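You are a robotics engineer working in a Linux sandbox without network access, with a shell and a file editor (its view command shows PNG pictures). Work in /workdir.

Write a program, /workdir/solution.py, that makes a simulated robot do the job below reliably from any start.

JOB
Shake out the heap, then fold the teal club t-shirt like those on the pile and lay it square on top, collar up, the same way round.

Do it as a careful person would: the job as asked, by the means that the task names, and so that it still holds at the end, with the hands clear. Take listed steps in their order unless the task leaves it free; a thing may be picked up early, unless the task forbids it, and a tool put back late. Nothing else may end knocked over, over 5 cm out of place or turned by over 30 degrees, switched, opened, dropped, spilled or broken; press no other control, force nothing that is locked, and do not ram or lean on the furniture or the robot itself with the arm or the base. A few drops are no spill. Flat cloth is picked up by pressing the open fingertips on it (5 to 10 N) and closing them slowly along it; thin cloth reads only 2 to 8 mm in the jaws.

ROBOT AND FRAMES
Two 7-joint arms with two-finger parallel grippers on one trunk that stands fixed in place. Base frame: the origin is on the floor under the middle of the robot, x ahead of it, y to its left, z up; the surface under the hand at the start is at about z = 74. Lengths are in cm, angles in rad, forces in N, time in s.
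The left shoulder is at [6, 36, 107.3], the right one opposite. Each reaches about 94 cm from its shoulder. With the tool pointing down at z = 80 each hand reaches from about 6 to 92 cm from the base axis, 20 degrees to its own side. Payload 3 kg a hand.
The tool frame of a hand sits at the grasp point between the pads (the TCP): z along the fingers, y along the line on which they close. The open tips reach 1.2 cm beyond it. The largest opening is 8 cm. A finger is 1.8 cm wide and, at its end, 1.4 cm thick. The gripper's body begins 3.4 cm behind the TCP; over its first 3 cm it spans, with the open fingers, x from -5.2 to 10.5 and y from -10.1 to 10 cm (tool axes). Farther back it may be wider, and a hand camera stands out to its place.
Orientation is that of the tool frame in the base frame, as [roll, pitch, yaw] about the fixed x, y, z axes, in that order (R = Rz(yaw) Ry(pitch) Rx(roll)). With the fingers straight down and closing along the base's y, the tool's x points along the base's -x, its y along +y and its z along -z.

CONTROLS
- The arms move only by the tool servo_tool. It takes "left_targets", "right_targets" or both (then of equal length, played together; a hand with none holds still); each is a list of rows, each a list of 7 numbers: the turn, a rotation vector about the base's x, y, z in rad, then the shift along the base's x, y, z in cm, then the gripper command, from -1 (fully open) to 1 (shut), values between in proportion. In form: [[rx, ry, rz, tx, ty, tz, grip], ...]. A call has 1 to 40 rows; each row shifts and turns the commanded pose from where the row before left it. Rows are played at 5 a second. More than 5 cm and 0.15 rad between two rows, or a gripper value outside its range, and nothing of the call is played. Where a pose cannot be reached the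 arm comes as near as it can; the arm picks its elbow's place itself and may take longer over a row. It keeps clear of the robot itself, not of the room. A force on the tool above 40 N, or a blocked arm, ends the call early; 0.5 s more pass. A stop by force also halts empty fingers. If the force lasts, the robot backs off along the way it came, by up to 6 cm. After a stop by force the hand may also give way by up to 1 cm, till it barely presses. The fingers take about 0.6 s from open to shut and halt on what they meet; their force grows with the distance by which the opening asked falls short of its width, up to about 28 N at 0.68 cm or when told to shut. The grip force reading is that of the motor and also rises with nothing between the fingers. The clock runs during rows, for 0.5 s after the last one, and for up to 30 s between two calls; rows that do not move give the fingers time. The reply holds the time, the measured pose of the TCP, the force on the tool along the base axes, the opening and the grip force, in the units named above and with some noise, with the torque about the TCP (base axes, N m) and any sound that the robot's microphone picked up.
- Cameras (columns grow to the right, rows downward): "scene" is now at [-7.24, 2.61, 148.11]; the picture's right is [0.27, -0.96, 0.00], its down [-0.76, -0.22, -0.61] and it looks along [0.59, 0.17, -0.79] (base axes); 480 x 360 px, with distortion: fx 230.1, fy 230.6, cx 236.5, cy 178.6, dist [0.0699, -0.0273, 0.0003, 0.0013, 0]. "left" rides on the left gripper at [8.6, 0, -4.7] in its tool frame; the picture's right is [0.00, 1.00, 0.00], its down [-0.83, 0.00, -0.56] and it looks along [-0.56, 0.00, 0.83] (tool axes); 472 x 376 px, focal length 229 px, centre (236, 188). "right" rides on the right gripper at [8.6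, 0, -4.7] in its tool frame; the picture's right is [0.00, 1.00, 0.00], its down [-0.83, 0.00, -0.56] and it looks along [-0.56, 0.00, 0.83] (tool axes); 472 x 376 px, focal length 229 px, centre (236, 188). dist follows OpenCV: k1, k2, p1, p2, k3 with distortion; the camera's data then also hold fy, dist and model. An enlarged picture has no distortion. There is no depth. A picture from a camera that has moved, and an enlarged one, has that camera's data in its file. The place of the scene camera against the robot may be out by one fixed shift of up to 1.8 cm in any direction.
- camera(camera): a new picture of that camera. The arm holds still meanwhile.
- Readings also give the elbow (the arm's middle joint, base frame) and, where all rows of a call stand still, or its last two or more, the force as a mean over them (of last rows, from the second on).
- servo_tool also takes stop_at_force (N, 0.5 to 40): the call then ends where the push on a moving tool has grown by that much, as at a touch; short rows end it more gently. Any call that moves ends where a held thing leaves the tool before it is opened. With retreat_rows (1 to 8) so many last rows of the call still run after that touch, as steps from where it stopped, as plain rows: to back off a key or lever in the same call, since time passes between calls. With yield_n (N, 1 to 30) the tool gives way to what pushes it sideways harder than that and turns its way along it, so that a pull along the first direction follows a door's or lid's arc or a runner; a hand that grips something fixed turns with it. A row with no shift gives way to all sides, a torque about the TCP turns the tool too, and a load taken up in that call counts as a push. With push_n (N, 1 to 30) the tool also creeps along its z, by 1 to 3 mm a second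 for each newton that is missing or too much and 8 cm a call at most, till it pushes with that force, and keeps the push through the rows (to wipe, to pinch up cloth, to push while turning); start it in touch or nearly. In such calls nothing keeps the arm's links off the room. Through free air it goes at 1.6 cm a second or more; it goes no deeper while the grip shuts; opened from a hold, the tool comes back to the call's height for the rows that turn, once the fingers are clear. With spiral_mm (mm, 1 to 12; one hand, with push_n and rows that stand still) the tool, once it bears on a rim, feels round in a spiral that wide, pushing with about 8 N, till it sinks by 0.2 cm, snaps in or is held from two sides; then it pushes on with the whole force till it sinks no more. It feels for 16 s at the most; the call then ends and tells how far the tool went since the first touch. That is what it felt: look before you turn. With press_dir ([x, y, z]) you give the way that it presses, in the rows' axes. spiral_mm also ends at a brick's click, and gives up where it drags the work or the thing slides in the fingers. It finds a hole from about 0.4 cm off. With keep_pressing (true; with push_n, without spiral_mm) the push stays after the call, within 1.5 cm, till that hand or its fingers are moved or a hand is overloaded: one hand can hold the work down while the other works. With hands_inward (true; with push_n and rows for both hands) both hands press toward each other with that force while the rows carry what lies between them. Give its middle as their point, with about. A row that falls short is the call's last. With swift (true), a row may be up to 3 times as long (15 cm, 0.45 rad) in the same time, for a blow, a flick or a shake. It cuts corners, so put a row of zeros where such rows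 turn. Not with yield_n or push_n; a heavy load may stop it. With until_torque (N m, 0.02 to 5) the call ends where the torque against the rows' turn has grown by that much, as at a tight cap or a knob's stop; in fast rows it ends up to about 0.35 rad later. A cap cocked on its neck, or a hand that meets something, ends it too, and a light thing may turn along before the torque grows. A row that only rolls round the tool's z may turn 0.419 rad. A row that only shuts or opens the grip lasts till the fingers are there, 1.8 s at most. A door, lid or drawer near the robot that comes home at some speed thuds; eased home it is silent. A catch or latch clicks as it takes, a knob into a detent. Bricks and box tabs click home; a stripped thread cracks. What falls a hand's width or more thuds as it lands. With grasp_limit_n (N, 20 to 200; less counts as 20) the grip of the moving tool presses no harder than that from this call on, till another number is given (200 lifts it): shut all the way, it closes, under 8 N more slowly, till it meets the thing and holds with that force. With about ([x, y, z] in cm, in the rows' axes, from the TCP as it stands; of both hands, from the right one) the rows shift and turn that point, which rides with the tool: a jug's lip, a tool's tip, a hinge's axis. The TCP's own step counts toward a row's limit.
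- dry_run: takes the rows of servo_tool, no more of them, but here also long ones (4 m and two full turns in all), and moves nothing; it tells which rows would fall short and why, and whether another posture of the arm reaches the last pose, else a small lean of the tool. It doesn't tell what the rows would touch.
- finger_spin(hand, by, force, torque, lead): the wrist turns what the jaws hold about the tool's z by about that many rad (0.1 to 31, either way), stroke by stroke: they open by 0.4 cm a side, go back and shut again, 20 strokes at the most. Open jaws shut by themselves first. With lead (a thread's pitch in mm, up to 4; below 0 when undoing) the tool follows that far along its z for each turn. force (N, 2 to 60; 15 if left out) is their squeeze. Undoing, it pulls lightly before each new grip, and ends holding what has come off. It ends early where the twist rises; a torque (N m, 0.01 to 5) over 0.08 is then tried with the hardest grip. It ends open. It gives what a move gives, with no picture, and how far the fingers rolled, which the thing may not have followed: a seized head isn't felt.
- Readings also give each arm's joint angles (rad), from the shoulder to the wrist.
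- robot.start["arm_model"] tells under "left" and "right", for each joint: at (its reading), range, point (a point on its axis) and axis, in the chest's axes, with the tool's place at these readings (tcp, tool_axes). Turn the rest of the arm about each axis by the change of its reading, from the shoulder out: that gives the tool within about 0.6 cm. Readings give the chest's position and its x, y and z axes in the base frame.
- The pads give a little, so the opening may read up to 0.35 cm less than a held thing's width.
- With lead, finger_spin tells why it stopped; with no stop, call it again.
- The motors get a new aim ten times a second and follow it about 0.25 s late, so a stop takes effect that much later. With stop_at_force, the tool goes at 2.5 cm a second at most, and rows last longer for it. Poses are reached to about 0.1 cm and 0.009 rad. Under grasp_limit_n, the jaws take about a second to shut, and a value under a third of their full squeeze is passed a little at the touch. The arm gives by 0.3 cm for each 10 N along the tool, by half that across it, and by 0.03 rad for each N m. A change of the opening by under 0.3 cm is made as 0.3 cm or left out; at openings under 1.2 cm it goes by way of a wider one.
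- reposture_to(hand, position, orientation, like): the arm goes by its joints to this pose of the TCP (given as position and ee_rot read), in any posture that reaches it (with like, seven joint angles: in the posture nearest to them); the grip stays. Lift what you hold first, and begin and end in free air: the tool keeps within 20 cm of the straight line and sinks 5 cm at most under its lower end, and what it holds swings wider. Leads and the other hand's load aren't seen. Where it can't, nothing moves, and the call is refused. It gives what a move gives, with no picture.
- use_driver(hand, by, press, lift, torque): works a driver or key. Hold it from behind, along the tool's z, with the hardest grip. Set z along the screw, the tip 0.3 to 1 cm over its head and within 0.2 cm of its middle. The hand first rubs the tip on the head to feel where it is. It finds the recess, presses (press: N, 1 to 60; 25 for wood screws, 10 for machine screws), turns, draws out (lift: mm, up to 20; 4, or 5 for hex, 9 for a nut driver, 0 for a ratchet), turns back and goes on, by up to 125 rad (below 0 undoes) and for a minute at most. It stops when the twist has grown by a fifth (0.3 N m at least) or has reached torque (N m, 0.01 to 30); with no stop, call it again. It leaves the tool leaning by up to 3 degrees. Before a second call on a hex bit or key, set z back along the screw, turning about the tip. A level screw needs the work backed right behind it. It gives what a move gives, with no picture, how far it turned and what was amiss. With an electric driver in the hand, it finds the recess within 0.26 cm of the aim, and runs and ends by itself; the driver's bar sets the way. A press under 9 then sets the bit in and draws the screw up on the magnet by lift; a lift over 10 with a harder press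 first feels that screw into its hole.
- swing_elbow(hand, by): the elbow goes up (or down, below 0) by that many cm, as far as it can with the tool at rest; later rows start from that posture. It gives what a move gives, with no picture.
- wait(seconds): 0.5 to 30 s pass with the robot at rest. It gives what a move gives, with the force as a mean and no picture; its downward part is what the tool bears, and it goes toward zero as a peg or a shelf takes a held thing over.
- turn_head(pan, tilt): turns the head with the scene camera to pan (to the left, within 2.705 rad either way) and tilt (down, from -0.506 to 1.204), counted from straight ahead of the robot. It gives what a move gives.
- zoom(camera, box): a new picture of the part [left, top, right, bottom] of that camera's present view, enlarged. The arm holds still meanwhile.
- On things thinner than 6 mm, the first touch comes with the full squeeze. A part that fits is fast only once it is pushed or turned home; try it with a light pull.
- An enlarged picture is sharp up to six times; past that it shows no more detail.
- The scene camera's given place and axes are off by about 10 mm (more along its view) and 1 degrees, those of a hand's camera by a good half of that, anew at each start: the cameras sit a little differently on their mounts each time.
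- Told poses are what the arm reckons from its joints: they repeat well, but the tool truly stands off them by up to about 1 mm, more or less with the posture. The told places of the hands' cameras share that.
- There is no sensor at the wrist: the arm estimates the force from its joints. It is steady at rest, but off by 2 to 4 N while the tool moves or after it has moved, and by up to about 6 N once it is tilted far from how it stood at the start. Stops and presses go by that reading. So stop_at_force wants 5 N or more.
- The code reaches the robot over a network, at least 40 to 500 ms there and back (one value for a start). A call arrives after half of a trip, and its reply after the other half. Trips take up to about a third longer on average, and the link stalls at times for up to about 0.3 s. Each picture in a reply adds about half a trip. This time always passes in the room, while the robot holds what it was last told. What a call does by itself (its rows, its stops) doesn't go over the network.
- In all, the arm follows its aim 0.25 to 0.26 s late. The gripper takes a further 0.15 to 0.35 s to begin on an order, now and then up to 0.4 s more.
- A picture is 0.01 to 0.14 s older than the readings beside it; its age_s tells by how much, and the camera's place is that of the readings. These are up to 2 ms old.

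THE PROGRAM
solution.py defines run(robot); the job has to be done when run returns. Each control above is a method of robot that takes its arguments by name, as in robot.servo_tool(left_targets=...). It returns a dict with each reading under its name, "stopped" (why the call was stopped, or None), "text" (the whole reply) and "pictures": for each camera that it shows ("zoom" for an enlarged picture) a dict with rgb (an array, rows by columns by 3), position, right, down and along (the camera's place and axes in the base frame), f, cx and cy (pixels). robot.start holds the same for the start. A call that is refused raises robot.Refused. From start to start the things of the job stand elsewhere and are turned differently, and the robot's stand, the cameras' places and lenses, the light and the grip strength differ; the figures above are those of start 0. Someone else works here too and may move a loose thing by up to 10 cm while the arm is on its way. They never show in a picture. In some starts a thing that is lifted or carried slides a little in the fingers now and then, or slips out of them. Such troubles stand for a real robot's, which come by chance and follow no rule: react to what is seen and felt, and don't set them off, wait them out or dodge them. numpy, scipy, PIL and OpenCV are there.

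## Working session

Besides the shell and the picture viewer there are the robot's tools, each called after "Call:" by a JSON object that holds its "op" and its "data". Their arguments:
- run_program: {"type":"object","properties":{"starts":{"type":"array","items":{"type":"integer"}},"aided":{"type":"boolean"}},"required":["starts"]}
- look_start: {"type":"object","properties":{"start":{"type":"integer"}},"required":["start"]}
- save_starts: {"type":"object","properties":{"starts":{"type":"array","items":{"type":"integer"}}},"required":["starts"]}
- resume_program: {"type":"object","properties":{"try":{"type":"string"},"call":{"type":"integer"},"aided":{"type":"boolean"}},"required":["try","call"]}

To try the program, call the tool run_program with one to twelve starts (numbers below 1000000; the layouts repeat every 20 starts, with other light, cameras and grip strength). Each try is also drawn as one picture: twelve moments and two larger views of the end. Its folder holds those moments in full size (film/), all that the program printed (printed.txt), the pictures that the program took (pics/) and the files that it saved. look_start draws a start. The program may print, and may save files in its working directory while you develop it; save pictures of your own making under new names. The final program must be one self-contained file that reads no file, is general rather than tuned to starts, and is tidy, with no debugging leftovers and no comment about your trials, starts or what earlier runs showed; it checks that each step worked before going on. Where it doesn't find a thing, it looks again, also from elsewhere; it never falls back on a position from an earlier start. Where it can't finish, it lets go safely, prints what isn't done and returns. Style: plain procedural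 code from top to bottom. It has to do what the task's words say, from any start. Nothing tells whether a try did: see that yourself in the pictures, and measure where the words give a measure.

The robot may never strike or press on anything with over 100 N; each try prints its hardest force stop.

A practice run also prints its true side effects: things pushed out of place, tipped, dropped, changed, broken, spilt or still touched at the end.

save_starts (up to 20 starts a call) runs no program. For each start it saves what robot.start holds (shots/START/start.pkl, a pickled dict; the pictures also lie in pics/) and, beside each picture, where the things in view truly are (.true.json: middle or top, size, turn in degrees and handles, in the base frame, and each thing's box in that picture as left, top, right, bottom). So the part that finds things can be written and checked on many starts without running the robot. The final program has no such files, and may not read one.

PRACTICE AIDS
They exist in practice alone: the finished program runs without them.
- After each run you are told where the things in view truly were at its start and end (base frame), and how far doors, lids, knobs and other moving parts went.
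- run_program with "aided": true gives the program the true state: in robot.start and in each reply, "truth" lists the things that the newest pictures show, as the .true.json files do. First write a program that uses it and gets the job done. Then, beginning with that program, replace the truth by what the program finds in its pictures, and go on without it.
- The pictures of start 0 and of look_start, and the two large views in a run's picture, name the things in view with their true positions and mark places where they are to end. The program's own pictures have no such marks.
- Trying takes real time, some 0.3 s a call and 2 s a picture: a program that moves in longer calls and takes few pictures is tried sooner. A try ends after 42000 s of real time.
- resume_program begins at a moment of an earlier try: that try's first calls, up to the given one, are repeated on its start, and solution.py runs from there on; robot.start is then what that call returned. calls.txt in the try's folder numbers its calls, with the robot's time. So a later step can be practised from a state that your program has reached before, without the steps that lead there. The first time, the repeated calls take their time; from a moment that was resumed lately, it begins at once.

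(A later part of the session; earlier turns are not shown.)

View /workdir/m0.png

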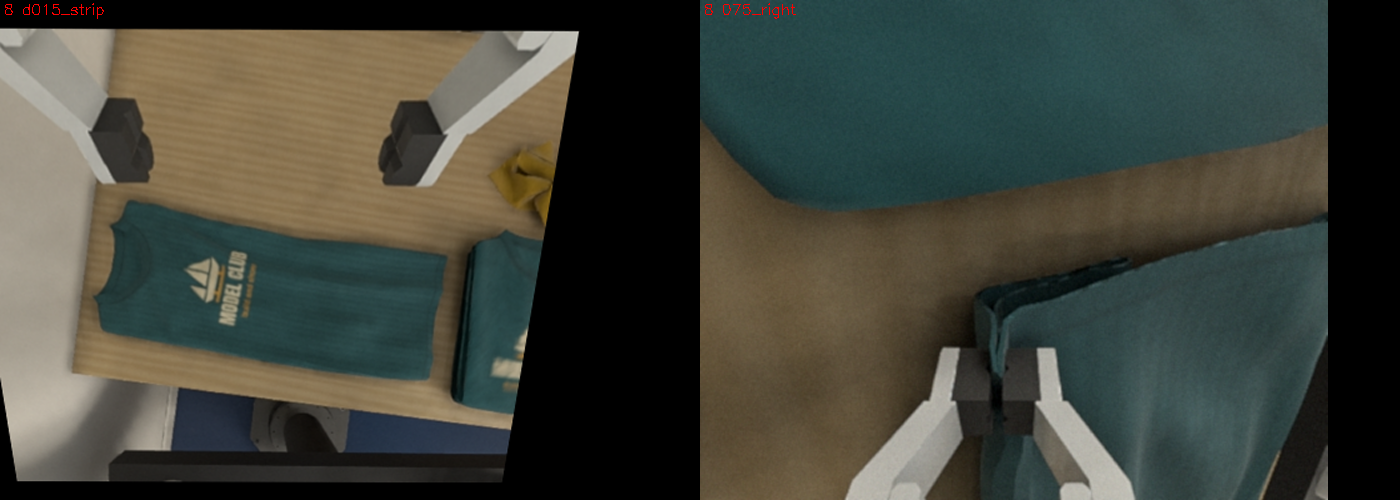

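```bash
cd /workdir; wc -l dev/sol.py; sed -n 1,330p dev/sol.py
```

```text
917 dev/sol.py
"""Shake out a heaped t-shirt, fold it like those on the pile and lay it on top.

The shirt is hung from its lowest points till the hands hold one side of it, and laid flat with
its print up. Both side folds are made in one to and fro movement. Then it is lifted by its half
line, which folds it in two, and laid on the pile.

Lengths are in cm and angles in degrees. A hand's way point is
(x, y, z, yaw, lean toward +x, lean toward +y) in the base frame.
"""
import cv2
import numpy as np
from scipy.ndimage import map_coordinates
from scipy.optimize import minimize
from scipy.spatial.transform import Rotation

TABLE_Z = 74.0
HANDS = ("left", "right")
OTHER = {"left": "right", "right": "left"}
SIDE = {"left": 1, "right": -1}
INWARD = {"left": -90, "right": 90}     # yaw at which a hand's camera looks at the other hand
OPEN, HALF_OPEN, AJAR, SHUT = -1.0, 0.0, 0.35, 1.0
LOOKOUT = {"left": (50, 18, 120, 0, -25, 0, OPEN), "right": (48, -30, 118, 0, -20, 0, OPEN)}
POSTURE = {"left": [0.15, 0, 0.18, 1.69, 0.14, 1.86, 0.34],         # joint angles at the lookouts
           "right": [0.15, -0.2, 0, 1.97, 0.04, 1.72, 0.13]}
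STANDBY = {"left": (55, 36, 108, -90, 0, 0), "right": (55, -28, 108, 90, 0, 0)}
PUSH = 7                                # newtons with which the fingertips press on cloth
INSET, WIDE = 3.8, 7
SHOULDER_Z = 107.3
REACH = (22.5, 70.5)                    # least and most from shoulder to wrist
NEAREST_X = 28.0                        # nearer than this the arms are too folded to work
GRIPPER = np.array([(x, y, z) for x in (-5.2, 10.5) for y in (-10, 10) for z in (-3.4, -7)])

# One side of the flat shirt's outline: (across from its middle, down from the top of the collar).
OUTLINE = np.array([(-7.5, 0), (0, 2.2), (7.5, 0), (20.4, 7), (36, 18.4), (28, 30.5), (23, 28),
                    (22.8, 44), (22.5, 69.5), (4, 69.5)])
UPPER, LOWER = OUTLINE[:8], OUTLINE[7:]
SLEEVE_TIP, HEM_CORNER = OUTLINE[4], OUTLINE[8]
SLEEVE = np.array([(27, 11.8), *OUTLINE[4:7]])
HEM = np.array([*OUTLINE[7:9], *(OUTLINE[8:6:-1] * [-1, 1])])
LENGTH = HEM_CORNER[1]
SHOULDER_HOLD = np.array([19.5, 8.6])
STRIP_ROWS = (8, 17, 26, 35, 44, 53, 62)

SCALE = 4                               # pixels per cm in a plan view
PLAN = np.stack(np.meshgrid(110 - (np.arange(100 * SCALE) + 0.5) / SCALE,
                            70 - (np.arange(140 * SCALE) + 0.5) / SCALE, indexing="ij"), -1)

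now = {}        # the latest readings
jaws = {}       # the latest grip command of each hand
table = {}      # its outline, the wall at its left, and the corner, yaw and axes of the work place
pile = {}       # centre, yaw, axes, size, height and print of the top shirt of the pile


class Lost(Exception):
    """A step did not work: the shirt has to be looked at anew."""


# ---------------------------------------------------------------- geometry

def heading(degrees):
    return np.array([np.cos(np.radians(degrees)), np.sin(np.radians(degrees))])


def bearing(vector):
    return np.degrees(np.arctan2(vector[1], vector[0]))


def unit(vector):
    return vector / np.linalg.norm(vector)


def on_table(ahead, left):
    """Base x, y of a place given from the near left corner of the work place."""
    return table["corner"] + ahead * table["ahead"] + left * table["left"]


def table_coordinates(points):
    return (points - table["corner"]) @ np.array([table["ahead"], table["left"]]).T


def on_shirt(pose, points):
    """Base x, y of points of a flat shirt. At a pose of yaw 0 its collar is to the left."""
    return pose[:2] + np.asarray(points) @ np.array([heading(pose[2]), heading(pose[2] - 90)])


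def pile_corners(margin):
    along, across = pile["length"] / 2 + margin, pile["width"] / 2 + margin
    return np.array([pile["centre"] + i * along * pile["ahead"] + j * across * pile["left"]
                     for i, j in ((1, 1), (1, -1), (-1, -1), (-1, 1))])


def free_width():
    """The width of the table between the wall at its left edge and the pile."""
    return -table_coordinates(pile_corners(0))[:, 1].max()


# ---------------------------------------------------------------- moving

def act(control, **arguments):
    reply = control(**arguments)
    now.update(reply)
    if (now.get('t') or 0) > T_LIMIT: raise RuntimeError('time limit')  #D
    return reply


def position(hand):
    return np.array(now[hand + "_position"], float)


def holds(hand):
    return jaws[hand] == SHUT and 0.06 < now[hand + "_width"] < 2


def check_hold(hands):
    if not all(map(holds, hands)):
        raise Lost("the shirt slipped from a hand")


def orientation(yaw, lean_x, lean_y):
    lean = Rotation.from_rotvec([lean_y, -lean_x, 0], degrees=True)
    return lean * Rotation.from_euler("xyz", [180, 0, 180 + yaw], degrees=True)


def whereabouts(hand):
    """The way point at which the hand stands, with a yaw in the range that its wrist has."""
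    turn = Rotation.from_euler("xyz", now[hand + "_ee_rot"])
    tool = turn.apply([0, 0, 1])
    lean = np.degrees(np.arccos(np.clip(-tool[2], -1, 1))) * heading(bearing(tool))
    upright = Rotation.from_rotvec([-lean[1], lean[0], 0], degrees=True) * turn
    lowest = -180 - 45 * SIDE[hand]
    yaw = (bearing(upright.apply([-1, 0, 0])) - lowest) % 360 + lowest
    return np.array([*position(hand), yaw, *lean])


def raised(hand, by):
    return whereabouts(hand) + [0, 0, by, 0, 0, 0]


def outward(hand, point):
    """The level vector from the arm's shoulder to a point."""
    return np.array(point[:2]) - [6, 36 * SIDE[hand]]


def arm_length(hand, point):
    """How far from the shoulder the wrist is at a way point."""
    tool = orientation(*point[3:6]).apply([0, 0, 1])
    offset = np.array([*outward(hand, point), point[2] - SHOULDER_Z]) - 20.7 * tool
    return np.hypot(offset @ tool, np.linalg.norm(np.cross(offset, tool)) - 8.8)


def allowed(hand, point):
    """A way point brought within the arm's reach, and clear of the wall and the table."""
    point = np.array(point[:6], float)
    while arm_length(hand, point) > REACH[1]:
        point[:2] -= 0.3 * unit(outward(hand, point))
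    while arm_length(hand, point) < REACH[0]:
        point[0] += 0.3
    corners = point[:3] + orientation(*point[3:]).apply(GRIPPER)
    point[2] += max(TABLE_Z + 0.5 - corners[:, 2].min(), 0)
    if table:
        normal, distance = table["wall"]
        point[:2] -= max((corners[:, :2] @ normal).max() + 1 - distance, 0) * normal
    return point


def carrying(hand, x, y, z):
    """A way point with the tool leaning outward as far as height and reach call for."""
    out = outward(hand, (x, y))
    lean = np.clip((z - 110) * 1.2, 0, 70) + np.clip((np.linalg.norm(out) - 65) * 1.2, 0, 25)
    return (x, y, z, INWARD[hand], *(lean * unit(out)))


def play(robot, rows, **options):
    """Play the rows of one or both hands, up to where something stops them."""
    for first in range(0, len(next(iter(rows.values()))), 40):
        targets = {hand + "_targets": part[first:first + 40] for hand, part in rows.items()}
        if act(robot.servo_tool, **targets, **options)["stopped"]:
            return


def move(robot, paths, step=9.0, **options):
    """Lead the hands together through their way points, at most `step` cm a row, and tell
    whether they arrived.

    A seventh number in a way point is a new grip command. A way point that is given
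    twice makes a row at rest.
    """
    swift = step > 5
    last = {hand: whereabouts(hand) for hand in paths}
    rows = {hand: [] for hand in paths}
    for index in range(max(map(len, paths.values()))):
        points = {hand: path[min(index, len(path) - 1)] for hand, path in paths.items()}
        goals = {hand: allowed(hand, point) for hand, point in points.items()}
        changes = np.array([goals[hand] - last[hand] for hand in paths])
        shift = np.linalg.norm(changes[:, :3], axis=1).max()
        turn = (abs(changes[:, 3]) + np.linalg.norm(changes[:, 4:], axis=1)).max()
        count = int(np.ceil(max(1, shift / step, turn / (18 if swift else 8))))
        for hand, point in points.items():
            if len(point) > 6:
                jaws[hand] = point[6]
            track = np.linspace(last[hand], goals[hand], count + 1)
            for start, end in zip(track, track[1:]):
                turn = (orientation(*end[3:]) * orientation(*start[3:]).inv()).as_rotvec()
                rows[hand].append([*turn.tolist(), *(end - start)[:3].tolist(), float(jaws[hand])])
        last = goals
    play(robot, rows, **options, **({"swift": True} if swift else {}))
    if not options and any(np.linalg.norm(position(h) - last[h][:3]) > 1.5 for h in paths): note('SHORT', {h[0]: (position(h).round().tolist(), last[h][:3].round().tolist()) for h in paths}, now['stopped'] or now['text'][-300:], [f.name for f in traceback.extract_stack()[-3:-1]])  #D
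    return all(np.linalg.norm(position(hand) - last[hand][:3]) < 1.5 for hand in paths)


def shake(robot, hands):
    strokes = [-10, 0, 10, 0] * 2
    play(robot, {hand: [[0, 0, 0, 0, 0, z, jaws[hand]] for z in strokes] for hand in hands},
         swift=True)
    check_hold(hands)


def let_go(robot, hands, grip=OPEN):
    jaws.update({hand: grip for hand in hands})
    play(robot, {hand: [[0, 0, 0, 0, 0, 0, grip]] for hand in hands})


def reposture(robot, hand):
    """Go to the lookout by the joints. This brings back an elbow that has drifted, which on the
    left would meet the wall."""
    place, turn = LOOKOUT[hand][:3], orientation(*LOOKOUT[hand][3:6])
    try:
        act(robot.reposture_to, hand=hand, position=list(place),
            orientation=turn.as_euler("xyz").tolist(), like=POSTURE[hand])
    except robot.Refused as why:  #D
        note('refused', why)  #D
        move(robot, {hand: [LOOKOUT[hand]]})  #D
    except robot.Refused:
        move(robot, {hand: [LOOKOUT[hand]]})


def withdraw(robot, hands):
    """Let go, and take the hands up to where they can look at the table."""
    if any(jaws[hand] == SHUT for hand in hands):
        let_go(robot, hands, HALF_OPEN)
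    paths = {}
    for hand in hands:
        x, y, z, yaw = whereabouts(hand)[:4]
        clear = (max(x, 45), np.clip(y, -45, 35), max(z + 8, 102), yaw, 0, 0, OPEN)
        paths[hand] = [raised(hand, 3), raised(hand, 8), clear] + [LOOKOUT[hand]] * (hand == "right")
    move(robot, paths)
    for hand in hands:
        if hand == "left" or abs(now[hand + "_joint angles"][0] - POSTURE[hand][0]) > 0.4:
            reposture(robot, hand)


def pinch(robot, places, opening=5, press=True):
    """Press the open fingertips on the cloth at (x, y, yaw, lean x, lean y) and close them.
    Without `press` they close as they come down, for a tip that lies between them."""
    grip, paths = 1 - opening / 4, {}
    for hand, (x, y, *angles) in places.items():
        x, y, z = [x, y, TABLE_Z] + orientation(*angles).apply([0, 0, -1.9 if press else -2.4])
        paths[hand] = [(x, y, z + above, *angles, grip) for above in (9, 9, 3, 0.7, 0)]
        if np.linalg.norm(allowed(hand, paths[hand][-1])[:2] - paths[hand][-1][:2]) > 2.5:
            note('pinch out of reach', hand, np.round(places[hand], 1))  #D
            return False
    if not move(robot, paths):
        return False
    if press:
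        play(robot, {hand: [[0, 0, 0, 0, 0, 0, grip]] * 4 for hand in places}, push_n=PUSH)
    pressed = [(position(h)[2].round(2).item(), now[h + '_ft_force'][2]) for h in places]; t = now['t']  #D
    closing = [grip] * 2 + np.linspace(grip, SHUT, 6).tolist()
    jaws.update({hand: SHUT for hand in places})
    play(robot, {hand: [[0, 0, 0, 0, 0, 0, g] for g in closing] for hand in places}, push_n=PUSH)
    note('pinch', traceback.extract_stack()[-2].name, {h[0]: (position(h).round(1).tolist(), now[h + '_width']) for h in places}, pressed, round(now['t'] - t, 1), now['stopped'] or '')  #D
    return all(map(holds, places))


def line(gap, span):
    """How the hands hold a line of the shirt that runs from the wall toward the pile:
    for each its place to the left, its yaw and its lean to the left."""
    left = (90, 0) if whereabouts("left")[3] > 0 else (-90, 25)
    return {"left": (-gap, table["yaw"] + left[0], left[1]),
            "right": (-gap - span, table["yaw"] + 90, -10)}


def station(hold, hand, ahead, height, lean):
    left, yaw, lean_left = hold[hand]
    return (*on_table(ahead, left), TABLE_Z + height, yaw, lean, lean_left)


def carry(robot, hold, stations, step=8):
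    """Carry the held line through stations of (ahead, height, lean), or pairs of such."""
    pairs = [np.broadcast_to(both, (2, 3)) for both in stations]
    paths = {hand: [station(hold, hand, *pair[index]) for pair in pairs]
             for index, hand in enumerate(HANDS)}
    arrived = move(robot, paths, step)
    check_hold(HANDS)
    if not arrived:
        raise Lost("the arms were held up")


# ---------------------------------------------------------------- seeing

def photo(robot, camera):
    return act(robot.camera, camera=camera)["pictures"][camera]


def sample(picture, points):
    """The picture's colours at an array of 3-D points, and which of them are in view."""
    rays = points - np.asarray(picture["position"])
    depth = np.maximum(rays @ np.asarray(picture["along"]), 1e-3)
    u, v = rays @ np.asarray(picture["right"]) / depth, rays @ np.asarray(picture["down"]) / depth
    if picture.get("dist") is not None:
        square = np.minimum(u * u + v * v, 2.5)
        stretch = 1 + picture["dist"][0] * square + picture["dist"][1] * square ** 2
        u, v = u * stretch, v * stretch
    u = (picture["f"] * u + picture["cx"]).astype(np.float32)
    v = (picture.get("fy", picture["f"]) * v + picture["cy"]).astype(np.float32)
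    rgb = np.asarray(picture["rgb"], np.float32)
    seen = (u > 0) & (u < rgb.shape[1] - 1) & (v > 0) & (v < rgb.shape[0] - 1)
    return cv2.remap(rgb, u, v, cv2.INTER_LINEAR), seen


def at_height(points, z):
    return np.concatenate([points, np.full_like(points[..., :1], z)], -1)


def plan_view(picture, z):
    """The picture redrawn as seen from straight above, true to scale at height z."""
    return sample(picture, at_height(PLAN, z))[0]


def to_pixels(points):
    return ((np.array([110, 70]) - points) * SCALE - 0.5)[..., ::-1]
```

```bash
cd /workdir; sed -n 330,660p dev/sol.py
```

```text
    return ((np.array([110, 70]) - points) * SCALE - 0.5)[..., ::-1]


def polygon_mask(points):
    corners = np.round(to_pixels(np.asarray(points)) * 8).astype(np.int32)
    return cv2.fillPoly(np.zeros(PLAN.shape[:2], np.uint8), [corners], 1, shift=3)


def morph(mask, operation, size):
    pixels = int(size * SCALE) | 1
    disc = cv2.getStructuringElement(cv2.MORPH_ELLIPSE, (pixels, pixels))
    return cv2.morphologyEx(mask.astype(np.uint8), operation, disc)


def teal(rgb):
    red, green, blue = cv2.GaussianBlur(rgb, (0, 0), 0.8).transpose(2, 0, 1)
    return ((green - red) / (green + red + 10) > 0.07) & ((blue - green) / (green + blue + 10) < 0.08)


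def blobs(mask):
    """The separate pieces of a mask with their holes filled, the largest first."""
    outlines = cv2.findContours(mask.astype(np.uint8), cv2.RETR_EXTERNAL, cv2.CHAIN_APPROX_NONE)[0]
    outlines = sorted(outlines, key=cv2.contourArea, reverse=True)
    return [cv2.drawContours(np.zeros(mask.shape, np.uint8), [outline], 0, 1, -1)
            for outline in outlines if cv2.contourArea(outline) > 20 * SCALE ** 2]


def area(mask):
    return np.count_nonzero(mask) / SCALE ** 2


def printed(rgb, mask):
    """The light print inside the outline of a shirt."""
    inside = morph(mask, cv2.MORPH_ERODE, 2) > 0
    return inside & ~teal(rgb) & (rgb[..., 0] > np.median(rgb[..., 0][mask > 0]) + 25)


def rectangle(mask):
    """The smallest rectangle round a mask: centre, two axes and its size along them."""
    centre, size, angle = cv2.minAreaRect(PLAN[mask > 0].astype(np.float32))
    return np.array(centre), np.array([heading(angle), heading(angle + 90)]), np.array(size)


def find_table(pictures):
    """Find the near and the left edge of the table top, which is warmer in colour than the room:
    its yaw, and how far they are from the base."""
    ahead, left = np.arange(5, 95, 0.5), np.arange(-50, 80, 0.5)
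    yaws, nears, sides = np.arange(-15, 15.1, 1.0), [], []
    for yaw in yaws:
        points = ahead[:, None, None] * heading(yaw) + left[None, :, None] * heading(yaw + 90)
        near = side = 0
        for picture in pictures:
            rgb, seen = sample(picture, at_height(points, TABLE_Z))
            warm = (rgb[..., 0] - rgb[..., 2]) / (rgb[..., 0] + rgb[..., 2] + 30)
            warm[~seen | teal(rgb)] = np.nan
            near = near + np.nansum(np.clip(warm[3:] - warm[:-3], -0.1, 0.15)[:70], 1)
            side = side + np.nansum(np.clip(warm[:, :-3] - warm[:, 3:], -0.05, 0.1), 0)
        nears.append(np.convolve(near, [1, 2, 1], "same"))
        sides.append(np.convolve(side * (left[:-3] > 30), [1, 2, 1], "same"))
    best = np.argmax(np.max(nears, 1) + 3 * np.max(sides, 1))
    return yaws[best], ahead[nears[best].argmax()] + 0.75, left[sides[best].argmax()] + 0.75


def lay_out(table_yaw, near, side):
    """Lay out the work place as near to the robot as the table and the arms allow."""
    forward, normal = heading(table_yaw), heading(table_yaw + 90)
    outline = [(near + a) * forward + (side + b) * normal
               for a, b in ((0, 1), (78, 1), (78, -118), (0, -118))]
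    ends = [np.maximum((near + 3) * forward + (side - b) * normal, [NEAREST_X, -np.inf])
            for b in (0, 72)]
    yaw = bearing(ends[0] - ends[1]) - 90
    to_wall = side - (ends[0] + 18 * heading(yaw)) @ normal
    table.update(mask=polygon_mask(outline), wall=(normal, side), yaw=yaw, ahead=heading(yaw),
                 left=heading(yaw + 90), corner=ends[0] + to_wall * heading(yaw + 90))
    note('table', table_yaw, outline[0].round(1), 'work', round(yaw, 1), table['corner'].round(1))  #D


def find_pile(picture, z):
    """Find the top shirt of the pile: a teal rectangle with the print toward its folded end."""
    rgb = plan_view(picture, z)
    solid = sum(blobs(teal(rgb)), np.zeros(PLAN.shape[:2], np.uint8))
    for core in blobs(morph(solid, cv2.MORPH_OPEN, 12)):
        mask = morph(solid & morph(core, cv2.MORPH_DILATE, 6), cv2.MORPH_OPEN, 1)
        centre, axes, size = rectangle(mask)
        motif = printed(rgb, mask)
        if area(mask) > max(500, 0.85 * size.prod()) and area(motif) > 30:
            ahead = axes[size.argmax()]
            ahead = ahead * np.sign((centre - PLAN[motif].mean(0)) @ ahead)
            yaw = bearing(ahead)
            pile.update(centre=centre, yaw=yaw, ahead=ahead, left=heading(yaw + 90), z=z,
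                        length=size.max(), width=size.min(), motif=PLAN[motif].mean(0))
            return True
    return False


def pile_height(first, second):
    """The height at which two pictures of the pile from different places agree."""
    points = PLAN[polygon_mask(pile_corners(-2)) > 0][None, ::3]
    heights = np.arange(TABLE_Z, TABLE_Z + 16, 0.2)
    agreement = [np.corrcoef([sample(picture, at_height(points, z))[0][0, :, 0]
                              for picture in (first, second)])[0, 1] for z in heights]
    return heights[np.argmax(agreement)]


def find_shirt(picture, z=TABLE_Z + 0.5):
    """The plan view and the outline of the shirt where it lies on the table beside the pile."""
    rgb, eye, corners = plan_view(picture, z), np.asarray(picture["position"]), pile_corners(1.5)
    shadow = [eye[:2] + (corners - eye[:2]) * (eye[2] - z) / (eye[2] - level)
              for level in (TABLE_Z, pile["z"])]
    hidden = polygon_mask(cv2.convexHull(np.vstack(shadow).astype(np.float32))[:, 0])
    mask = morph(teal(rgb) & (table["mask"] > 0) & (hidden == 0), cv2.MORPH_OPEN, 0.7)
    pieces = blobs(morph(mask, cv2.MORPH_CLOSE, 1))
    if not pieces:
        raise Lost("the shirt is not in sight")
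    return rgb, pieces[0]


def hanging_length(picture, top):
    """How far the shirt hangs down from this place."""
    drop, across = np.arange(0, top[2] - TABLE_Z, 1 / SCALE), np.arange(18, -18, -1 / SCALE)
    points = top - drop[:, None, None] * [0, 0, 1] + across[None, :, None] * [0, 1, 0]
    show('hang', sample(picture, points)[0])  #D
    pieces = blobs(morph(teal(sample(picture, points)[0]), cv2.MORPH_CLOSE, 1.5))
    if not pieces:
        raise Lost("nothing hangs from the hand")
    rows = min((np.nonzero(piece)[0] for piece in pieces[:2]), key=np.mean)
    return np.clip(rows.max() / SCALE, 38, 76)


def depth_map(mask):
    """For each pixel, how far inside the outline it lies; below 0 outside."""
    inside, outside = (cv2.distanceTransform(part, cv2.DIST_L2, 5) for part in (mask, 1 - mask))
    return (inside - outside + 0.5 - mask) / SCALE


def probes(corners):
    """Points on and just inside a part of the shirt's outline, and how far inside they are."""
    points, depths = [], []
    for start, end in zip(corners, corners[1:]):
        along = unit(end - start)
        for distance in np.arange(1.5, np.linalg.norm(end - start) - 1, 2):
            for depth in (0, 1.2):
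                points.append(start + distance * along + depth * np.array([-along[1], along[0]]))
                depths.append(depth)
    return np.array(points), np.array(depths)


def mismatch(depth, places, wanted):
    columns, rows = np.moveaxis(to_pixels(places), -1, 0)
    found = map_coordinates(depth, [rows, columns], order=1, mode="nearest")
    return np.minimum(abs(found - wanted), 3).mean(-1)


def refine(depth, corners, pose):
    """The pose near this one that best fits a part of the outline, and its mean error."""
    points, wanted = probes(corners)
    fit = minimize(lambda trial: mismatch(depth, on_shirt(trial, points), wanted), pose,
                   method="Nelder-Mead", options={"initial_simplex": pose + 2 * np.eye(4, 3),
                                                  "xatol": 0.05, "fatol": 0.005})
    return fit.x, fit.fun


def match(depth, corners, yaws):
    """Search the table for a part of the shirt's outline."""
    points, wanted = probes(corners)
    places = PLAN[::6, ::6][depth[::6, ::6] > -3]
    fits = []
    for yaw in yaws:
        turned = on_shirt(np.array([0, 0, yaw]), points)
        origins = places - turned.mean(0)
        errors = mismatch(depth, origins[:, None] + turned, wanted)
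        fits.append((errors.min(), *origins[errors.argmin()], yaw))
    return min((refine(depth, corners, np.array(fit[1:])) for fit in sorted(fits)[:4]),
               key=lambda fit: fit[1])


def corner_of(mask, direction):
    """The point of an outline that sticks out most in a direction, and the way inward from it."""
    disc = cv2.getStructuringElement(cv2.MORPH_ELLIPSE, (14 * SCALE + 1,) * 2).astype(np.float32)
    bluntness = cv2.filter2D(mask.astype(np.float32), -1, disc / disc.sum())
    points = PLAN[mask > 0]
    tip = points[np.argmax(points @ direction - 35 * bluntness[mask > 0])]
    return tip, unit(points[np.linalg.norm(points - tip, axis=1) < 6].mean(0) - tip)


def find_sleeve(mask):
    """The tip of what looks most like a sleeve on the far side, and the way inward from it."""
    depth, fits = depth_map(mask), []
    for side, yaws in ((1, range(-70, 61, 8)), (-1, range(130, 261, 8))):
        pose, error = match(depth, (SLEEVE * [side, 1])[::side], yaws)
        tip, inside = on_shirt(pose, np.array([SLEEVE_TIP, SLEEVE_TIP + [-6, 1]]) * [side, 1])
        fits.append((error, tip, unit(inside - tip)))
    return min(fits, key=lambda fit: fit[0])[1:]


def hem_lies_far(picture):
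    """Whether the laid down shirt ends in a straight edge as wide as its hem."""
    rgb, mask = find_shirt(picture)
    ahead = table_coordinates(PLAN[mask > 0])[:, 0]
    show('scene', rgb)  #D
    note('far', ahead.max().round(), np.count_nonzero(ahead > ahead.max() - 12) / SCALE ** 2 / 12)  #D
    return ahead.max() > 33 and area(ahead > ahead.max() - 12) > 12 * 33


def find_strip(picture):
    """Measure the shirt with its sides folded in: its pose, its length, its near and far edge
    at STRIP_ROWS, and how far its print is off the middle."""
    rgb, mask = find_shirt(picture, TABLE_Z + 1.2)
    centre, axes, size = rectangle(mask)
    up = axes[size.argmax()] * np.sign(axes[size.argmax()][1])
    pose = np.array([*(centre + up * size.max() / 2), bearing(up) - 90])
    across, down = np.moveaxis((PLAN - pose[:2]) @ np.array([heading(pose[2]), -up]).T, -1, 0)
    cuts = [across[(mask > 0) & (abs(down - row) < 2)] for row in STRIP_ROWS]
    motif = printed(rgb, mask)
    show('strip', rgb)  #D
    if min(map(len, cuts)) == 0 or area(motif) < 30:
        raise Lost("the sides did not fold")
    edges = np.array([(cut.min(), cut.max()) for cut in cuts])
    return pose, size.max(), edges, across[motif].mean() - edges[1:4].mean()


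# ---------------------------------------------------------------- shaking out

def survey(robot):
    """Measure the table and the pile with the hand cameras."""
    move(robot, {hand: [LOOKOUT[hand]] for hand in HANDS})
    lay_out(*find_table([photo(robot, hand) for hand in HANDS]))
    for x, y in ((48, -30), (55, -45), (55, -15), (68, -30)):
        move(robot, {"right": [(x, y, *LOOKOUT["right"][2:])]})
        if find_pile(photo(robot, "right"), TABLE_Z + 4):
            break
    else:
        raise Lost("the pile was not found")
    views = []
    for offset in (-10, 10):
        move(robot, {"right": [(*(pile["centre"] + [2, offset]), 114, 0, -20, 0)]})
        views.append(photo(robot, "right"))
    find_pile(views[1], pile_height(*views))
    note('pile', {k: np.round(v, 1).tolist() for k, v in pile.items() if k not in ('ahead', 'left')}, 'free', round(free_width(), 1))  #D
    act(robot.turn_head, pan=0.1, tilt=0.5)


def overview(robot):
    if np.linalg.norm(position("left") - LOOKOUT["left"][:3]) > 1:
        move(robot, {"left": [LOOKOUT["left"]]})
    return photo(robot, "left")


def grab_heap(robot):
    """Take the top of the heap, or the middle of a shirt that lies low; tell with which hand."""
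    for height in (7, 6, 4, 0, 0):
        rgb, mask = find_shirt(overview(robot), TABLE_Z + 0.8 * height)
        x, y = PLAN.reshape(-1, 2)[depth_map(mask).argmax()]
        show('heap', rgb, (x, y))  #D
        hand = "right" if np.linalg.norm(outward("right", (x, y))) < 72 else "left"
        yaw = -60 * SIDE[hand]
        move(robot, {OTHER[hand]: [STANDBY[OTHER[hand]]],
                     hand: [(x, y - 15 * (hand == "right"), 105, yaw, 0, 0, OPEN)]})
        if height:
            down = (x, y, TABLE_Z + height, yaw, 0, 0)
            move(robot, {hand: [(x, y, 96, yaw, 0, 0), down, down] + [(*down, SHUT)] * 5})
        else:
            pinch(robot, {hand: (x, y, yaw, 0, 0)}, opening=8)
        if holds(hand):
            return hand
        withdraw(robot, [hand])
    raise Lost("the heap could not be gripped")


def hang(robot, hand):
    """Let the shirt hang from this hand alone, shake it, and tell how long it hangs."""
    other = OTHER[hand]
    top = carrying(hand, *((55, 3) if hand == "left" else (47, 15)), 161)
    halfway = carrying(hand, 55, 10 * SIDE[hand], 112)
    if jaws[other] == SHUT:
        beside = carrying(other, 55, 20 * SIDE[other], 114)
        move(robot, {hand: [halfway], other: [beside] + [(*beside, OPEN)] * 3}, step=8)
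        move(robot, {hand: [top], other: [STANDBY[other]]}, step=8)
    else:
        move(robot, {hand: [halfway, top], other: [STANDBY[other]]}, step=8)
    shake(robot, [hand])
    return hanging_length(photo(robot, "scene"), position(hand))


def trail(robot, hand, length):
    """Draw the hanging shirt's lowest part over the table, so that its tip lies straight."""
    z, other = TABLE_Z + length, OTHER[hand]
    start, end = ((52, -10), (56, 33)) if hand == "left" else ((47, 18), (49, -26))
    closer = (52, 19 * SIDE[other] + 4, 106, INWARD[other], 0, 0, OPEN)
    move(robot, {hand: [carrying(hand, *start, z + 7), carrying(hand, *end, z - 22)],
                 other: [STANDBY[other], closer]}, step=7)
    check_hold([hand])


def take_tip(robot, hand):
    """Pinch the end of the shirt that points to this hand's side."""
    for inset in (2.0, 3.5):
        rgb, mask = find_shirt(photo(robot, hand))
        tip, inward = corner_of(mask, np.array([0, SIDE[hand]]))
        yaw = INWARD[hand] + np.clip(bearing(inward) - INWARD[hand], -40, 40)
        x, y = tip + inset * inward
        show('tip', rgb, tip, (x, y))  #D
        if pinch(robot, {hand: (x, y, yaw, 0, 0)}, opening=6, press=False):
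            return
        move(robot, {hand: [(*raised(hand, 8), OPEN),
                            (x, y + 15 * SIDE[hand], 106, INWARD[hand], 0, 0)]})
    raise Lost("the tip of the shirt could not be pinched")


def take_lowest(robot, hand):
    """Hang the shirt from one hand and take its lowest point with the other; tell how far apart
    the two holds are."""
    length = hang(robot, hand)
    note('hang', hand, length, 'true', truly(hand))  #D
    trail(robot, hand, length)
    take_tip(robot, OTHER[hand])
    return length


def stretch(robot, gap, guess):
    """Lift the shirt between both hands, draw it taut and shake it; tell how it is held."""
    hold = line(gap, guess - 6)
    between = {hand: (58, 8 + 0.3 * guess * SIDE[hand], 112, hold[hand][1], 0, 0) for hand in HANDS}
    move(robot, {hand: [between[hand], station(hold, hand, 36, 64, 35)] for hand in HANDS}, step=8)
    for _ in range(2):
        check_hold(HANDS)
        slack = np.array(now["left_ft_force"])
        move(robot, {"right": [station(line(gap, guess + 12), "right", 36, 64, 35)]},
             step=1, stop_at_force=5)
        note('stretch', round(guess, 1), '->', np.linalg.norm(position("left") - position("right")).round(1), (now['left_ft_force'] - slack).round(1), now['right_ft_force'])  #D
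        if (slack - now["left_ft_force"])[1] > 1.2:
```

```bash
cd /workdir; sed -n 660,1000p dev/sol.py; echo ------; cat dev/tail.py; echo -----; cat dev/x_r.py; echo ----; cat dev/build.sh; ls runs | tail -30
```

```text
        if (slack - now["left_ft_force"])[1] > 1.2:
            break
    hold = line(gap, np.linalg.norm(position("left") - position("right")) - 2.5)
    carry(robot, hold, [(36, 64, 35)])
    shake(robot, HANDS)
    note('   holds', truly('left'), truly('right'))  #D
    return hold


def pinch_corner(robot, hand, tip, inward):
    place = tip + 4 * inward
    out = outward(hand, place)
    lean = np.clip((np.linalg.norm(out) - 76) * 4, 0, 15)
    return pinch(robot, {hand: (*place, bearing(-inward), *(-lean * inward))}, opening=4.5)


def take_hem_corner(robot):
    """Move the right hand from its sleeve to the hem corner on its side."""
    for _ in range(2):
        withdraw(robot, ["right"])
        move(robot, {"right": [(60, -8, *LOOKOUT["right"][2:])]})
        rgb, mask = find_shirt(photo(robot, "right"))
        tip, inward = corner_of(mask, heading(table["yaw"] - 35))
        show('hem', rgb, tip)  #D
        if pinch_corner(robot, "right", tip, inward):
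            return
    raise Lost("the hem corner could not be pinched")


def take_sleeve(robot):
    """Put the shirt down and pinch a sleeve with the left hand."""
    move(robot, {"right": [(*on_table(5, 12 - free_width()), 82, 90, -20, 0)]})
    withdraw(robot, ["right"])
    for _ in range(2):
        rgb, mask = find_shirt(overview(robot))
        tip, inward = find_sleeve(mask)
        show('sleeve', rgb, tip)  #D
        if pinch_corner(robot, "left", tip, inward):
            return
        withdraw(robot, ["left"])
    raise Lost("the sleeve could not be pinched")


def take_shoulder(robot):
    """Move the left hand to the far shoulder, if that lies spread out on the same side of the
    shirt as the hem corner in the right hand."""
    for opening in (5, 7):
        withdraw(robot, ["left"])
        rgb, mask = find_shirt(overview(robot))
        pose, error = match(depth_map(mask), UPPER, range(-70, -9, 5))
        hem = np.linalg.norm(on_shirt(pose, HEM_CORNER) - position("right")[:2])
        show('diagonal', rgb, on_shirt(pose, probes(UPPER)[0]), position('right')[:2])  #D
        note('diagonal', round(error, 2), round(hem, 1), pose.round())  #D
        if error > 0.65 or hem > 20 or not holds("right"):
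            return False
        if pinch(robot, {"left": (*on_shirt(pose, SHOULDER_HOLD), pose[2] + 90, 0, 0)}, opening):
            return True
    raise Lost("the shoulder could not be pinched")


def take_side(robot, hand):
    """Bring the hands to a shoulder and the hem corner below it, from a hold anywhere.

    What hangs lowest from a sleeve is the opposite hem corner, or else the other sleeve. Laid
    down by a sleeve and that hem corner, the shirt shows its other shoulder spread out.
    """
    span = take_lowest(robot, hand)
    for _ in range(7):
        carry(robot, stretch(robot, 10, span), [(51, 53, 40), (4, 11, -22)], step=7)
        if hem_lies_far(photo(robot, "scene")):
            take_hem_corner(robot)
            span = 76
        elif take_shoulder(robot):
            return stretch(robot, collar_gap() + SHOULDER_HOLD[1], 62)
        else:
            take_sleeve(robot)
            span = take_lowest(robot, "left")
    raise Lost("the shirt did not hang out")


def collar_gap():
    """How far from the wall the collar of the laid out shirt is to be."""
    room = free_width() - LENGTH
    return max(room / 2, room - 3)


def lay_flat(robot, hold):
    """Swing the hanging shirt out and draw it over the table toward the robot."""
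    carry(robot, hold, [(62, 62, 55), (30, 31, 10), (0.5, 4.5, -22)])
    withdraw(robot, HANDS)


def take_line(robot, upper, lower, ends):
    """Pinch the flat shirt at two points of its far side and lift it; tell how it is held."""
    normal, distance = table["wall"]
    down = ends[0][1] + max(on_shirt(upper, ends[0]) @ normal + 7.5 - distance, 0)
    left, right = on_shirt(upper, (ends[0][0], down)), on_shirt(lower, ends[1])
    if not pinch(robot, {"left": (*left, upper[2] + 90, 0, 0),
                         "right": (*right, lower[2] + 90, 0, -10)}):
        raise Lost("the side could not be pinched")
    hold = line(collar_gap() + down, np.linalg.norm(left - right) + 0.5)
    move(robot, {hand: [raised(hand, 6), station(hold, hand, 30, 30, 0),
                        station(hold, hand, 30, 60, 20)] for hand in HANDS}, step=7)
    check_hold(HANDS)
    return hold


def turn_print_up(robot):
    """Turn the laid out shirt over till it lies flat with its print up; tell the poses of its
    upper and its lower part."""
    for _ in range(4):
        rgb, mask = find_shirt(overview(robot))
        depth = depth_map(mask)
        pose = match(depth, OUTLINE, range(-28, 29, 4))[0]
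        (upper, upper_error), (lower, lower_error) = (refine(depth, part, pose) for part in (UPPER, LOWER))
        twist = abs(upper[2] - lower[2])
        show('flat', rgb, on_shirt(upper, probes(UPPER)[0]), on_shirt(lower, probes(LOWER)[0]))  #D
        note('flat', round(upper_error, 2), round(lower_error, 2), upper.round(1), lower.round(1), 'print', area(printed(rgb, mask)))  #D
        if upper_error > 1.1 or lower_error > 0.9 or twist > 25:
            break
        if area(printed(rgb, mask)) > 25 and upper_error < 0.65 and lower_error < 0.6:
            return upper, lower
        hold = take_line(robot, upper, lower, (SHOULDER_HOLD, HEM_CORNER - 2))
        shake(robot, HANDS)
        lay_flat(robot, hold)
    raise Lost("the shirt does not lie flat")


# ---------------------------------------------------------------- folding

def lay_folded(robot, hold):
    """Lay down a shirt that hangs from its far fold line: first its lower flap toward the robot,
    then the body back over it. The upper flap goes under the body by itself."""
    width = pile["width"]
    turn, fold = width + np.array([0.7, -1.8]), np.array([6.3, 3.5])

    def both(ahead, height, lean):
        return np.transpose(np.broadcast_arrays(ahead, height, [lean] * 2))

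    carry(robot, hold, [both(29, turn + 25, 10)] * 4 + [both(-1, turn, -25)], step=3.5)
    carry(robot, hold, [both(5.8, turn - 2.8, -20), both(fold + 0.65 * width, 8, -20),
                        both(fold + width - 4, 4, -25)], step=3.5)
    carry(robot, hold, [both(fold + width - 1, 3, -27)], step=1.5)
    photo(robot, 'right')  #D
    let_go(robot, HANDS, AJAR)
    move(robot, {hand: [station(hold, hand, far + 4, 3.5, -27)]
                 for hand, far in zip(HANDS, fold + width)}, step=2)
    withdraw(robot, HANDS)


def fold_sides(robot, upper, lower):
    """Fold both sides under, to the width of the pile; tell how the strip lies."""
    half = pile["width"] / 2
    lay_folded(robot, take_line(robot, upper, lower, ((half, 6.2), (half, LENGTH - 2))))
    pose, length, edges, off_middle = find_strip(overview(robot))
    excess = edges[:, 1] - edges[:, 0] - pile["width"]
    note('strip len', round(length, 1), 'near', table_coordinates(on_shirt(pose, np.c_[edges[:, 0], STRIP_ROWS]))[:, 0].round(1), 'excess', excess.round(1), 'off', round(off_middle, 1))  #D
    return pose, length, edges


def look_at_pile(robot, z):
    """The plan view of the pile, its outline and the middle of the print on top."""
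    move(robot, {"right": [(*(pile["centre"] + [2, 0]), 114, 0, -20, 0, OPEN)]})
    rgb = plan_view(photo(robot, "right"), z)
    pieces = blobs(teal(rgb) & (polygon_mask(pile_corners(12)) > 0))
    motif = printed(rgb, pieces[0]) if pieces else np.zeros(1)
    show('pile', rgb, pile_corners(0), pile['motif'])  #D
    if area(motif) < 30:
        raise Lost("no print shows on the pile")
    return pieces[0], PLAN[motif].mean(0)


def abreast(centre, z, yaw, span, lean_x, lean_y):
    """Way points for two hands side by side that face along a yaw."""
    return {hand: (*(centre + SIDE[hand] * span / 2 * heading(yaw + 90)), z,
                   yaw + INWARD[hand], lean_x, lean_y) for hand in HANDS}


def move_abreast(robot, stations, step):
    points = [abreast(*entry) for entry in stations]
    arrived = move(robot, {hand: [point[hand] for point in points] for hand in HANDS}, step)
    check_hold(HANDS)
    if not arrived:
        raise Lost("the arms were held up")


def fold_onto_pile(robot, pose, length, edges):
    """Lift the strip by its half line, turn its upper half away from the robot, and lay it on
    the pile from the collar to the fold."""
    near, far = edges[len(edges) // 2] + [INSET, -INSET]
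    left, right = on_shirt(pose, [(near, length / 2 + 0.5), (far, length / 2 + 0.5)])
    yaw = pose[2]
    cramped = np.clip((32 - np.linalg.norm(outward("left", left))) * 3, 0, 10)
    stretched = np.clip((np.linalg.norm(outward("right", right)) - 77.5) * 5, 0, 15)
    if not pinch(robot, {"left": (*left, yaw, *(-cramped * heading(yaw))),
                         "right": (*right, yaw + 180, *(stretched * heading(yaw)))}, opening=WIDE):
        raise Lost("the half line could not be pinched")
    middle, span = (left + right) / 2, far - near + 0.3

    def over_pile(back, height, *leans):
        centre = pile["centre"] + (pile["length"] / 2 - back) * pile["ahead"]
        return (centre, pile["z"] + height, pile["yaw"], span, *leans)

    move_abreast(robot, [(middle + [1, -3], TABLE_Z + 20, yaw + 88, span, 0, 20),
                         (middle + [6, -12], TABLE_Z + 41, yaw + 75, span, 0, 20)], step=4)
    photo(robot, 'scene')  #D
    move_abreast(robot, [((58, -10), pile["z"] + 41, 40, span, 20, 5),
                         over_pile(8, 41, 40, -10), over_pile(-4, 40, 48, -15)], step=4)
    photo(robot, 'scene')  #D
    move_abreast(robot, [over_pile(-4, 36, 48, -15), over_pile(4, 31, 40, -10),
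                         over_pile(21, 13, 5, 0), over_pile(pile["length"] - 2.5, 4.5, -20, 0)], step=3)
    photo(robot, 'scene'), photo(robot, 'right')  #D
    let_go(robot, HANDS, AJAR)
    away = [abreast(*over_pile(pile["length"] + 1, height, -25, 0)) for height in (5, 14)]
    move(robot, {hand: [point[hand] for point in away] for hand in HANDS}, step=3)
    move(robot, {"left": [(42, -15, 106, -70, 0, 0, OPEN)], "right": [(45, -50, 108, 45, 0, 0, OPEN)]})
    reposture(robot, "left")


def set_down(robot):
    """After a mishap, put down what is held in the middle of the work place and clear the hands."""
    keeper = next((hand for hand in reversed(HANDS) if holds(hand)), None)
    for hand in HANDS:
        if hand != keeper:
            let_go(robot, [hand])
            x, y, z, yaw = whereabouts(hand)[:4]
            move(robot, {hand: [raised(hand, 8 * (z < 100)), (max(x, 45), min(y, 35), max(z, 105), yaw, 0, 0)]})
            if hand == "left":
                reposture(robot, hand)
            move(robot, {hand: [STANDBY[hand]]})
    if keeper:
        x, y = on_table(22, -free_width() / 2)
        z = max(position(keeper)[2], 112)
        move(robot, {keeper: [raised(keeper, 5), carrying(keeper, x, y, z)]}, step=7)
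        move(robot, {keeper: [carrying(keeper, x, y, TABLE_Z + 12)]}, step=7)
        withdraw(robot, [keeper])


def run(robot):
    now.update(robot.start)
    jaws.update(left=OPEN, right=OPEN)
    survey(robot)
    for attempt in range(6):
        try:
            hand = grab_heap(robot)
            take_lowest(robot, hand)
            lay_flat(robot, take_side(robot, OTHER[hand]))
            strip = fold_sides(robot, *turn_print_up(robot))
            moved = look_at_pile(robot, pile["z"])[1] - pile["motif"]
            note('pile moved', moved.round(1))  #D
            fold_onto_pile(robot, *strip)
            outline, motif = look_at_pile(robot, pile["z"] + 2)
            note('placed', (motif - pile['motif']).round(1), [np.round(v, 1).tolist() for v in rectangle(outline)[::2]])  #D
            return
        except Lost as trouble:
            note('LOST', trouble, 't', now['t'])  #D
            print("Starting over:", trouble)
            set_down(robot)
------


# ---- development wrapper ----
import contextlib, time, sys, traceback, pickle
TRUTH = {}
COUNT = [0]
T_LIMIT = 330


def truly(hand):
    th = TRUTH.get('teal club t-shirt')
    return th and np.linalg.norm(np.array(th['own_corners'] + [th['neck']]) - position(hand), axis=1).round().astype(int).tolist()


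def note(*a):
    print(*a, file=sys.__stdout__, flush=True)
    print('  #', *a, flush=True)


def show(name, im, *pts):
    im = np.ascontiguousarray(np.clip(im, 0, 255).astype(np.uint8))
    for p, c in zip(pts, [(255, 0, 0), (255, 255, 0), (0, 0, 255), (255, 0, 255)] * 3):
        for q in np.reshape(p, (-1, 2)):
            cv2.circle(im, tuple(int(v) for v in to_pixels(q)), 2 if np.size(p) < 40 else 0, c, -1)
    cv2.imwrite(f'd{COUNT[0]:03d}_{name}.png', im[..., ::-1])


class Spy:
    def __init__(self, robot):
        self.robot, self.start, self.Refused = robot, robot.start, robot.Refused

    def __getattr__(self, name):
        def call(**kw):
            t = time.time()
            r = getattr(self.robot, name)(**kw)
            COUNT[0] += 1
            who = '/'.join(f.name for f in traceback.extract_stack()[-6:-1] if f.name not in ('run', 'job', 'move', 'play', 'act', '<module>'))
            n = len(kw.get('left_targets') or kw.get('right_targets') or [])
            s = f"[{COUNT[0]}] {name} {who} rows {n} real {time.time()-t:.0f} t {r.get('t')} {r.get('stopped') or ''}"
            if name not in ('camera', 'zoom', 'dry_run', 'turn_head'):
                for h in ('left', 'right'):
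                    s += f"\n     {h[0]} {np.round(r[h+'_position'],1)} w {r[h+'_width']} F {r[h+'_ft_force']} elb {np.round(r[h+'_elbow'])} q {np.round(r[h+'_joint angles'],2)}"
            for th in r.get('truth') or []:
                TRUTH[th['name']] = th
                if 'teal' in th['name']:
                    s += f"\n     TRUE {th['own_corners']} neck {th['neck']} open {th['lies_open']} top {th['top_z']}"
            print(s, flush=True)
            return r
        return call


job = run


def run(robot):
    t = time.time()
    with contextlib.redirect_stdout(open('log.txt', 'w')):
        try:
            job(Spy(robot))
        except Exception:
            note(traceback.format_exc()[-400:])
        note('calls', COUNT[0], 'sim', now.get('t'), 'real', round(time.time() - t))
-----

def job(robot):
    now.update(robot.start); jaws.update(left=OPEN, right=OPEN)
    lay_out(-7.0, 27.24, 60.28); pile.update({k: np.array(v) if type(v) == list else v for k, v in {'centre': [44.6, -35.7], 'yaw': -6.2, 'z': 77.6, 'length': 34.7, 'width': 27.7, 'motif': [37.7, -35.1]}.items()}); pile.update(ahead=heading(pile['yaw']), left=heading(pile['yaw'] + 90))
    act(robot.wait, seconds=0.5)
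    strip = fold_sides(robot, *turn_print_up(robot))
    fold_onto_pile(robot, *strip)
    outline, motif = look_at_pile(robot, pile["z"] + 2)
    note('placed', (motif - pile['motif']).round(1), [np.round(v, 1).tolist() for v in rectangle(outline)[::2]])
----
#!/bin/bash
cd /workdir
if [ "$1" = final ]; then grep -v '#D$' dev/sol.py > solution.py; else cat dev/sol.py dev/tail.py $1 > solution.py; fi
python3 -c "import ast;ast.parse(open('solution.py').read())" && wc -l solution.py
009_start0
009_start1
009_start10
009_start3
009_start9
010_start0
010_start1
010_start10
010_start3
011_start0
011_start1
011_start10
011_start13
011_start3
011_start8
012_start0
012_start1
012_start10
012_start13
012_start15
012_start2
012_start3
012_start4
012_start5
012_start6
012_start8
012_start9
013_start8
014_start8
015_start8
```

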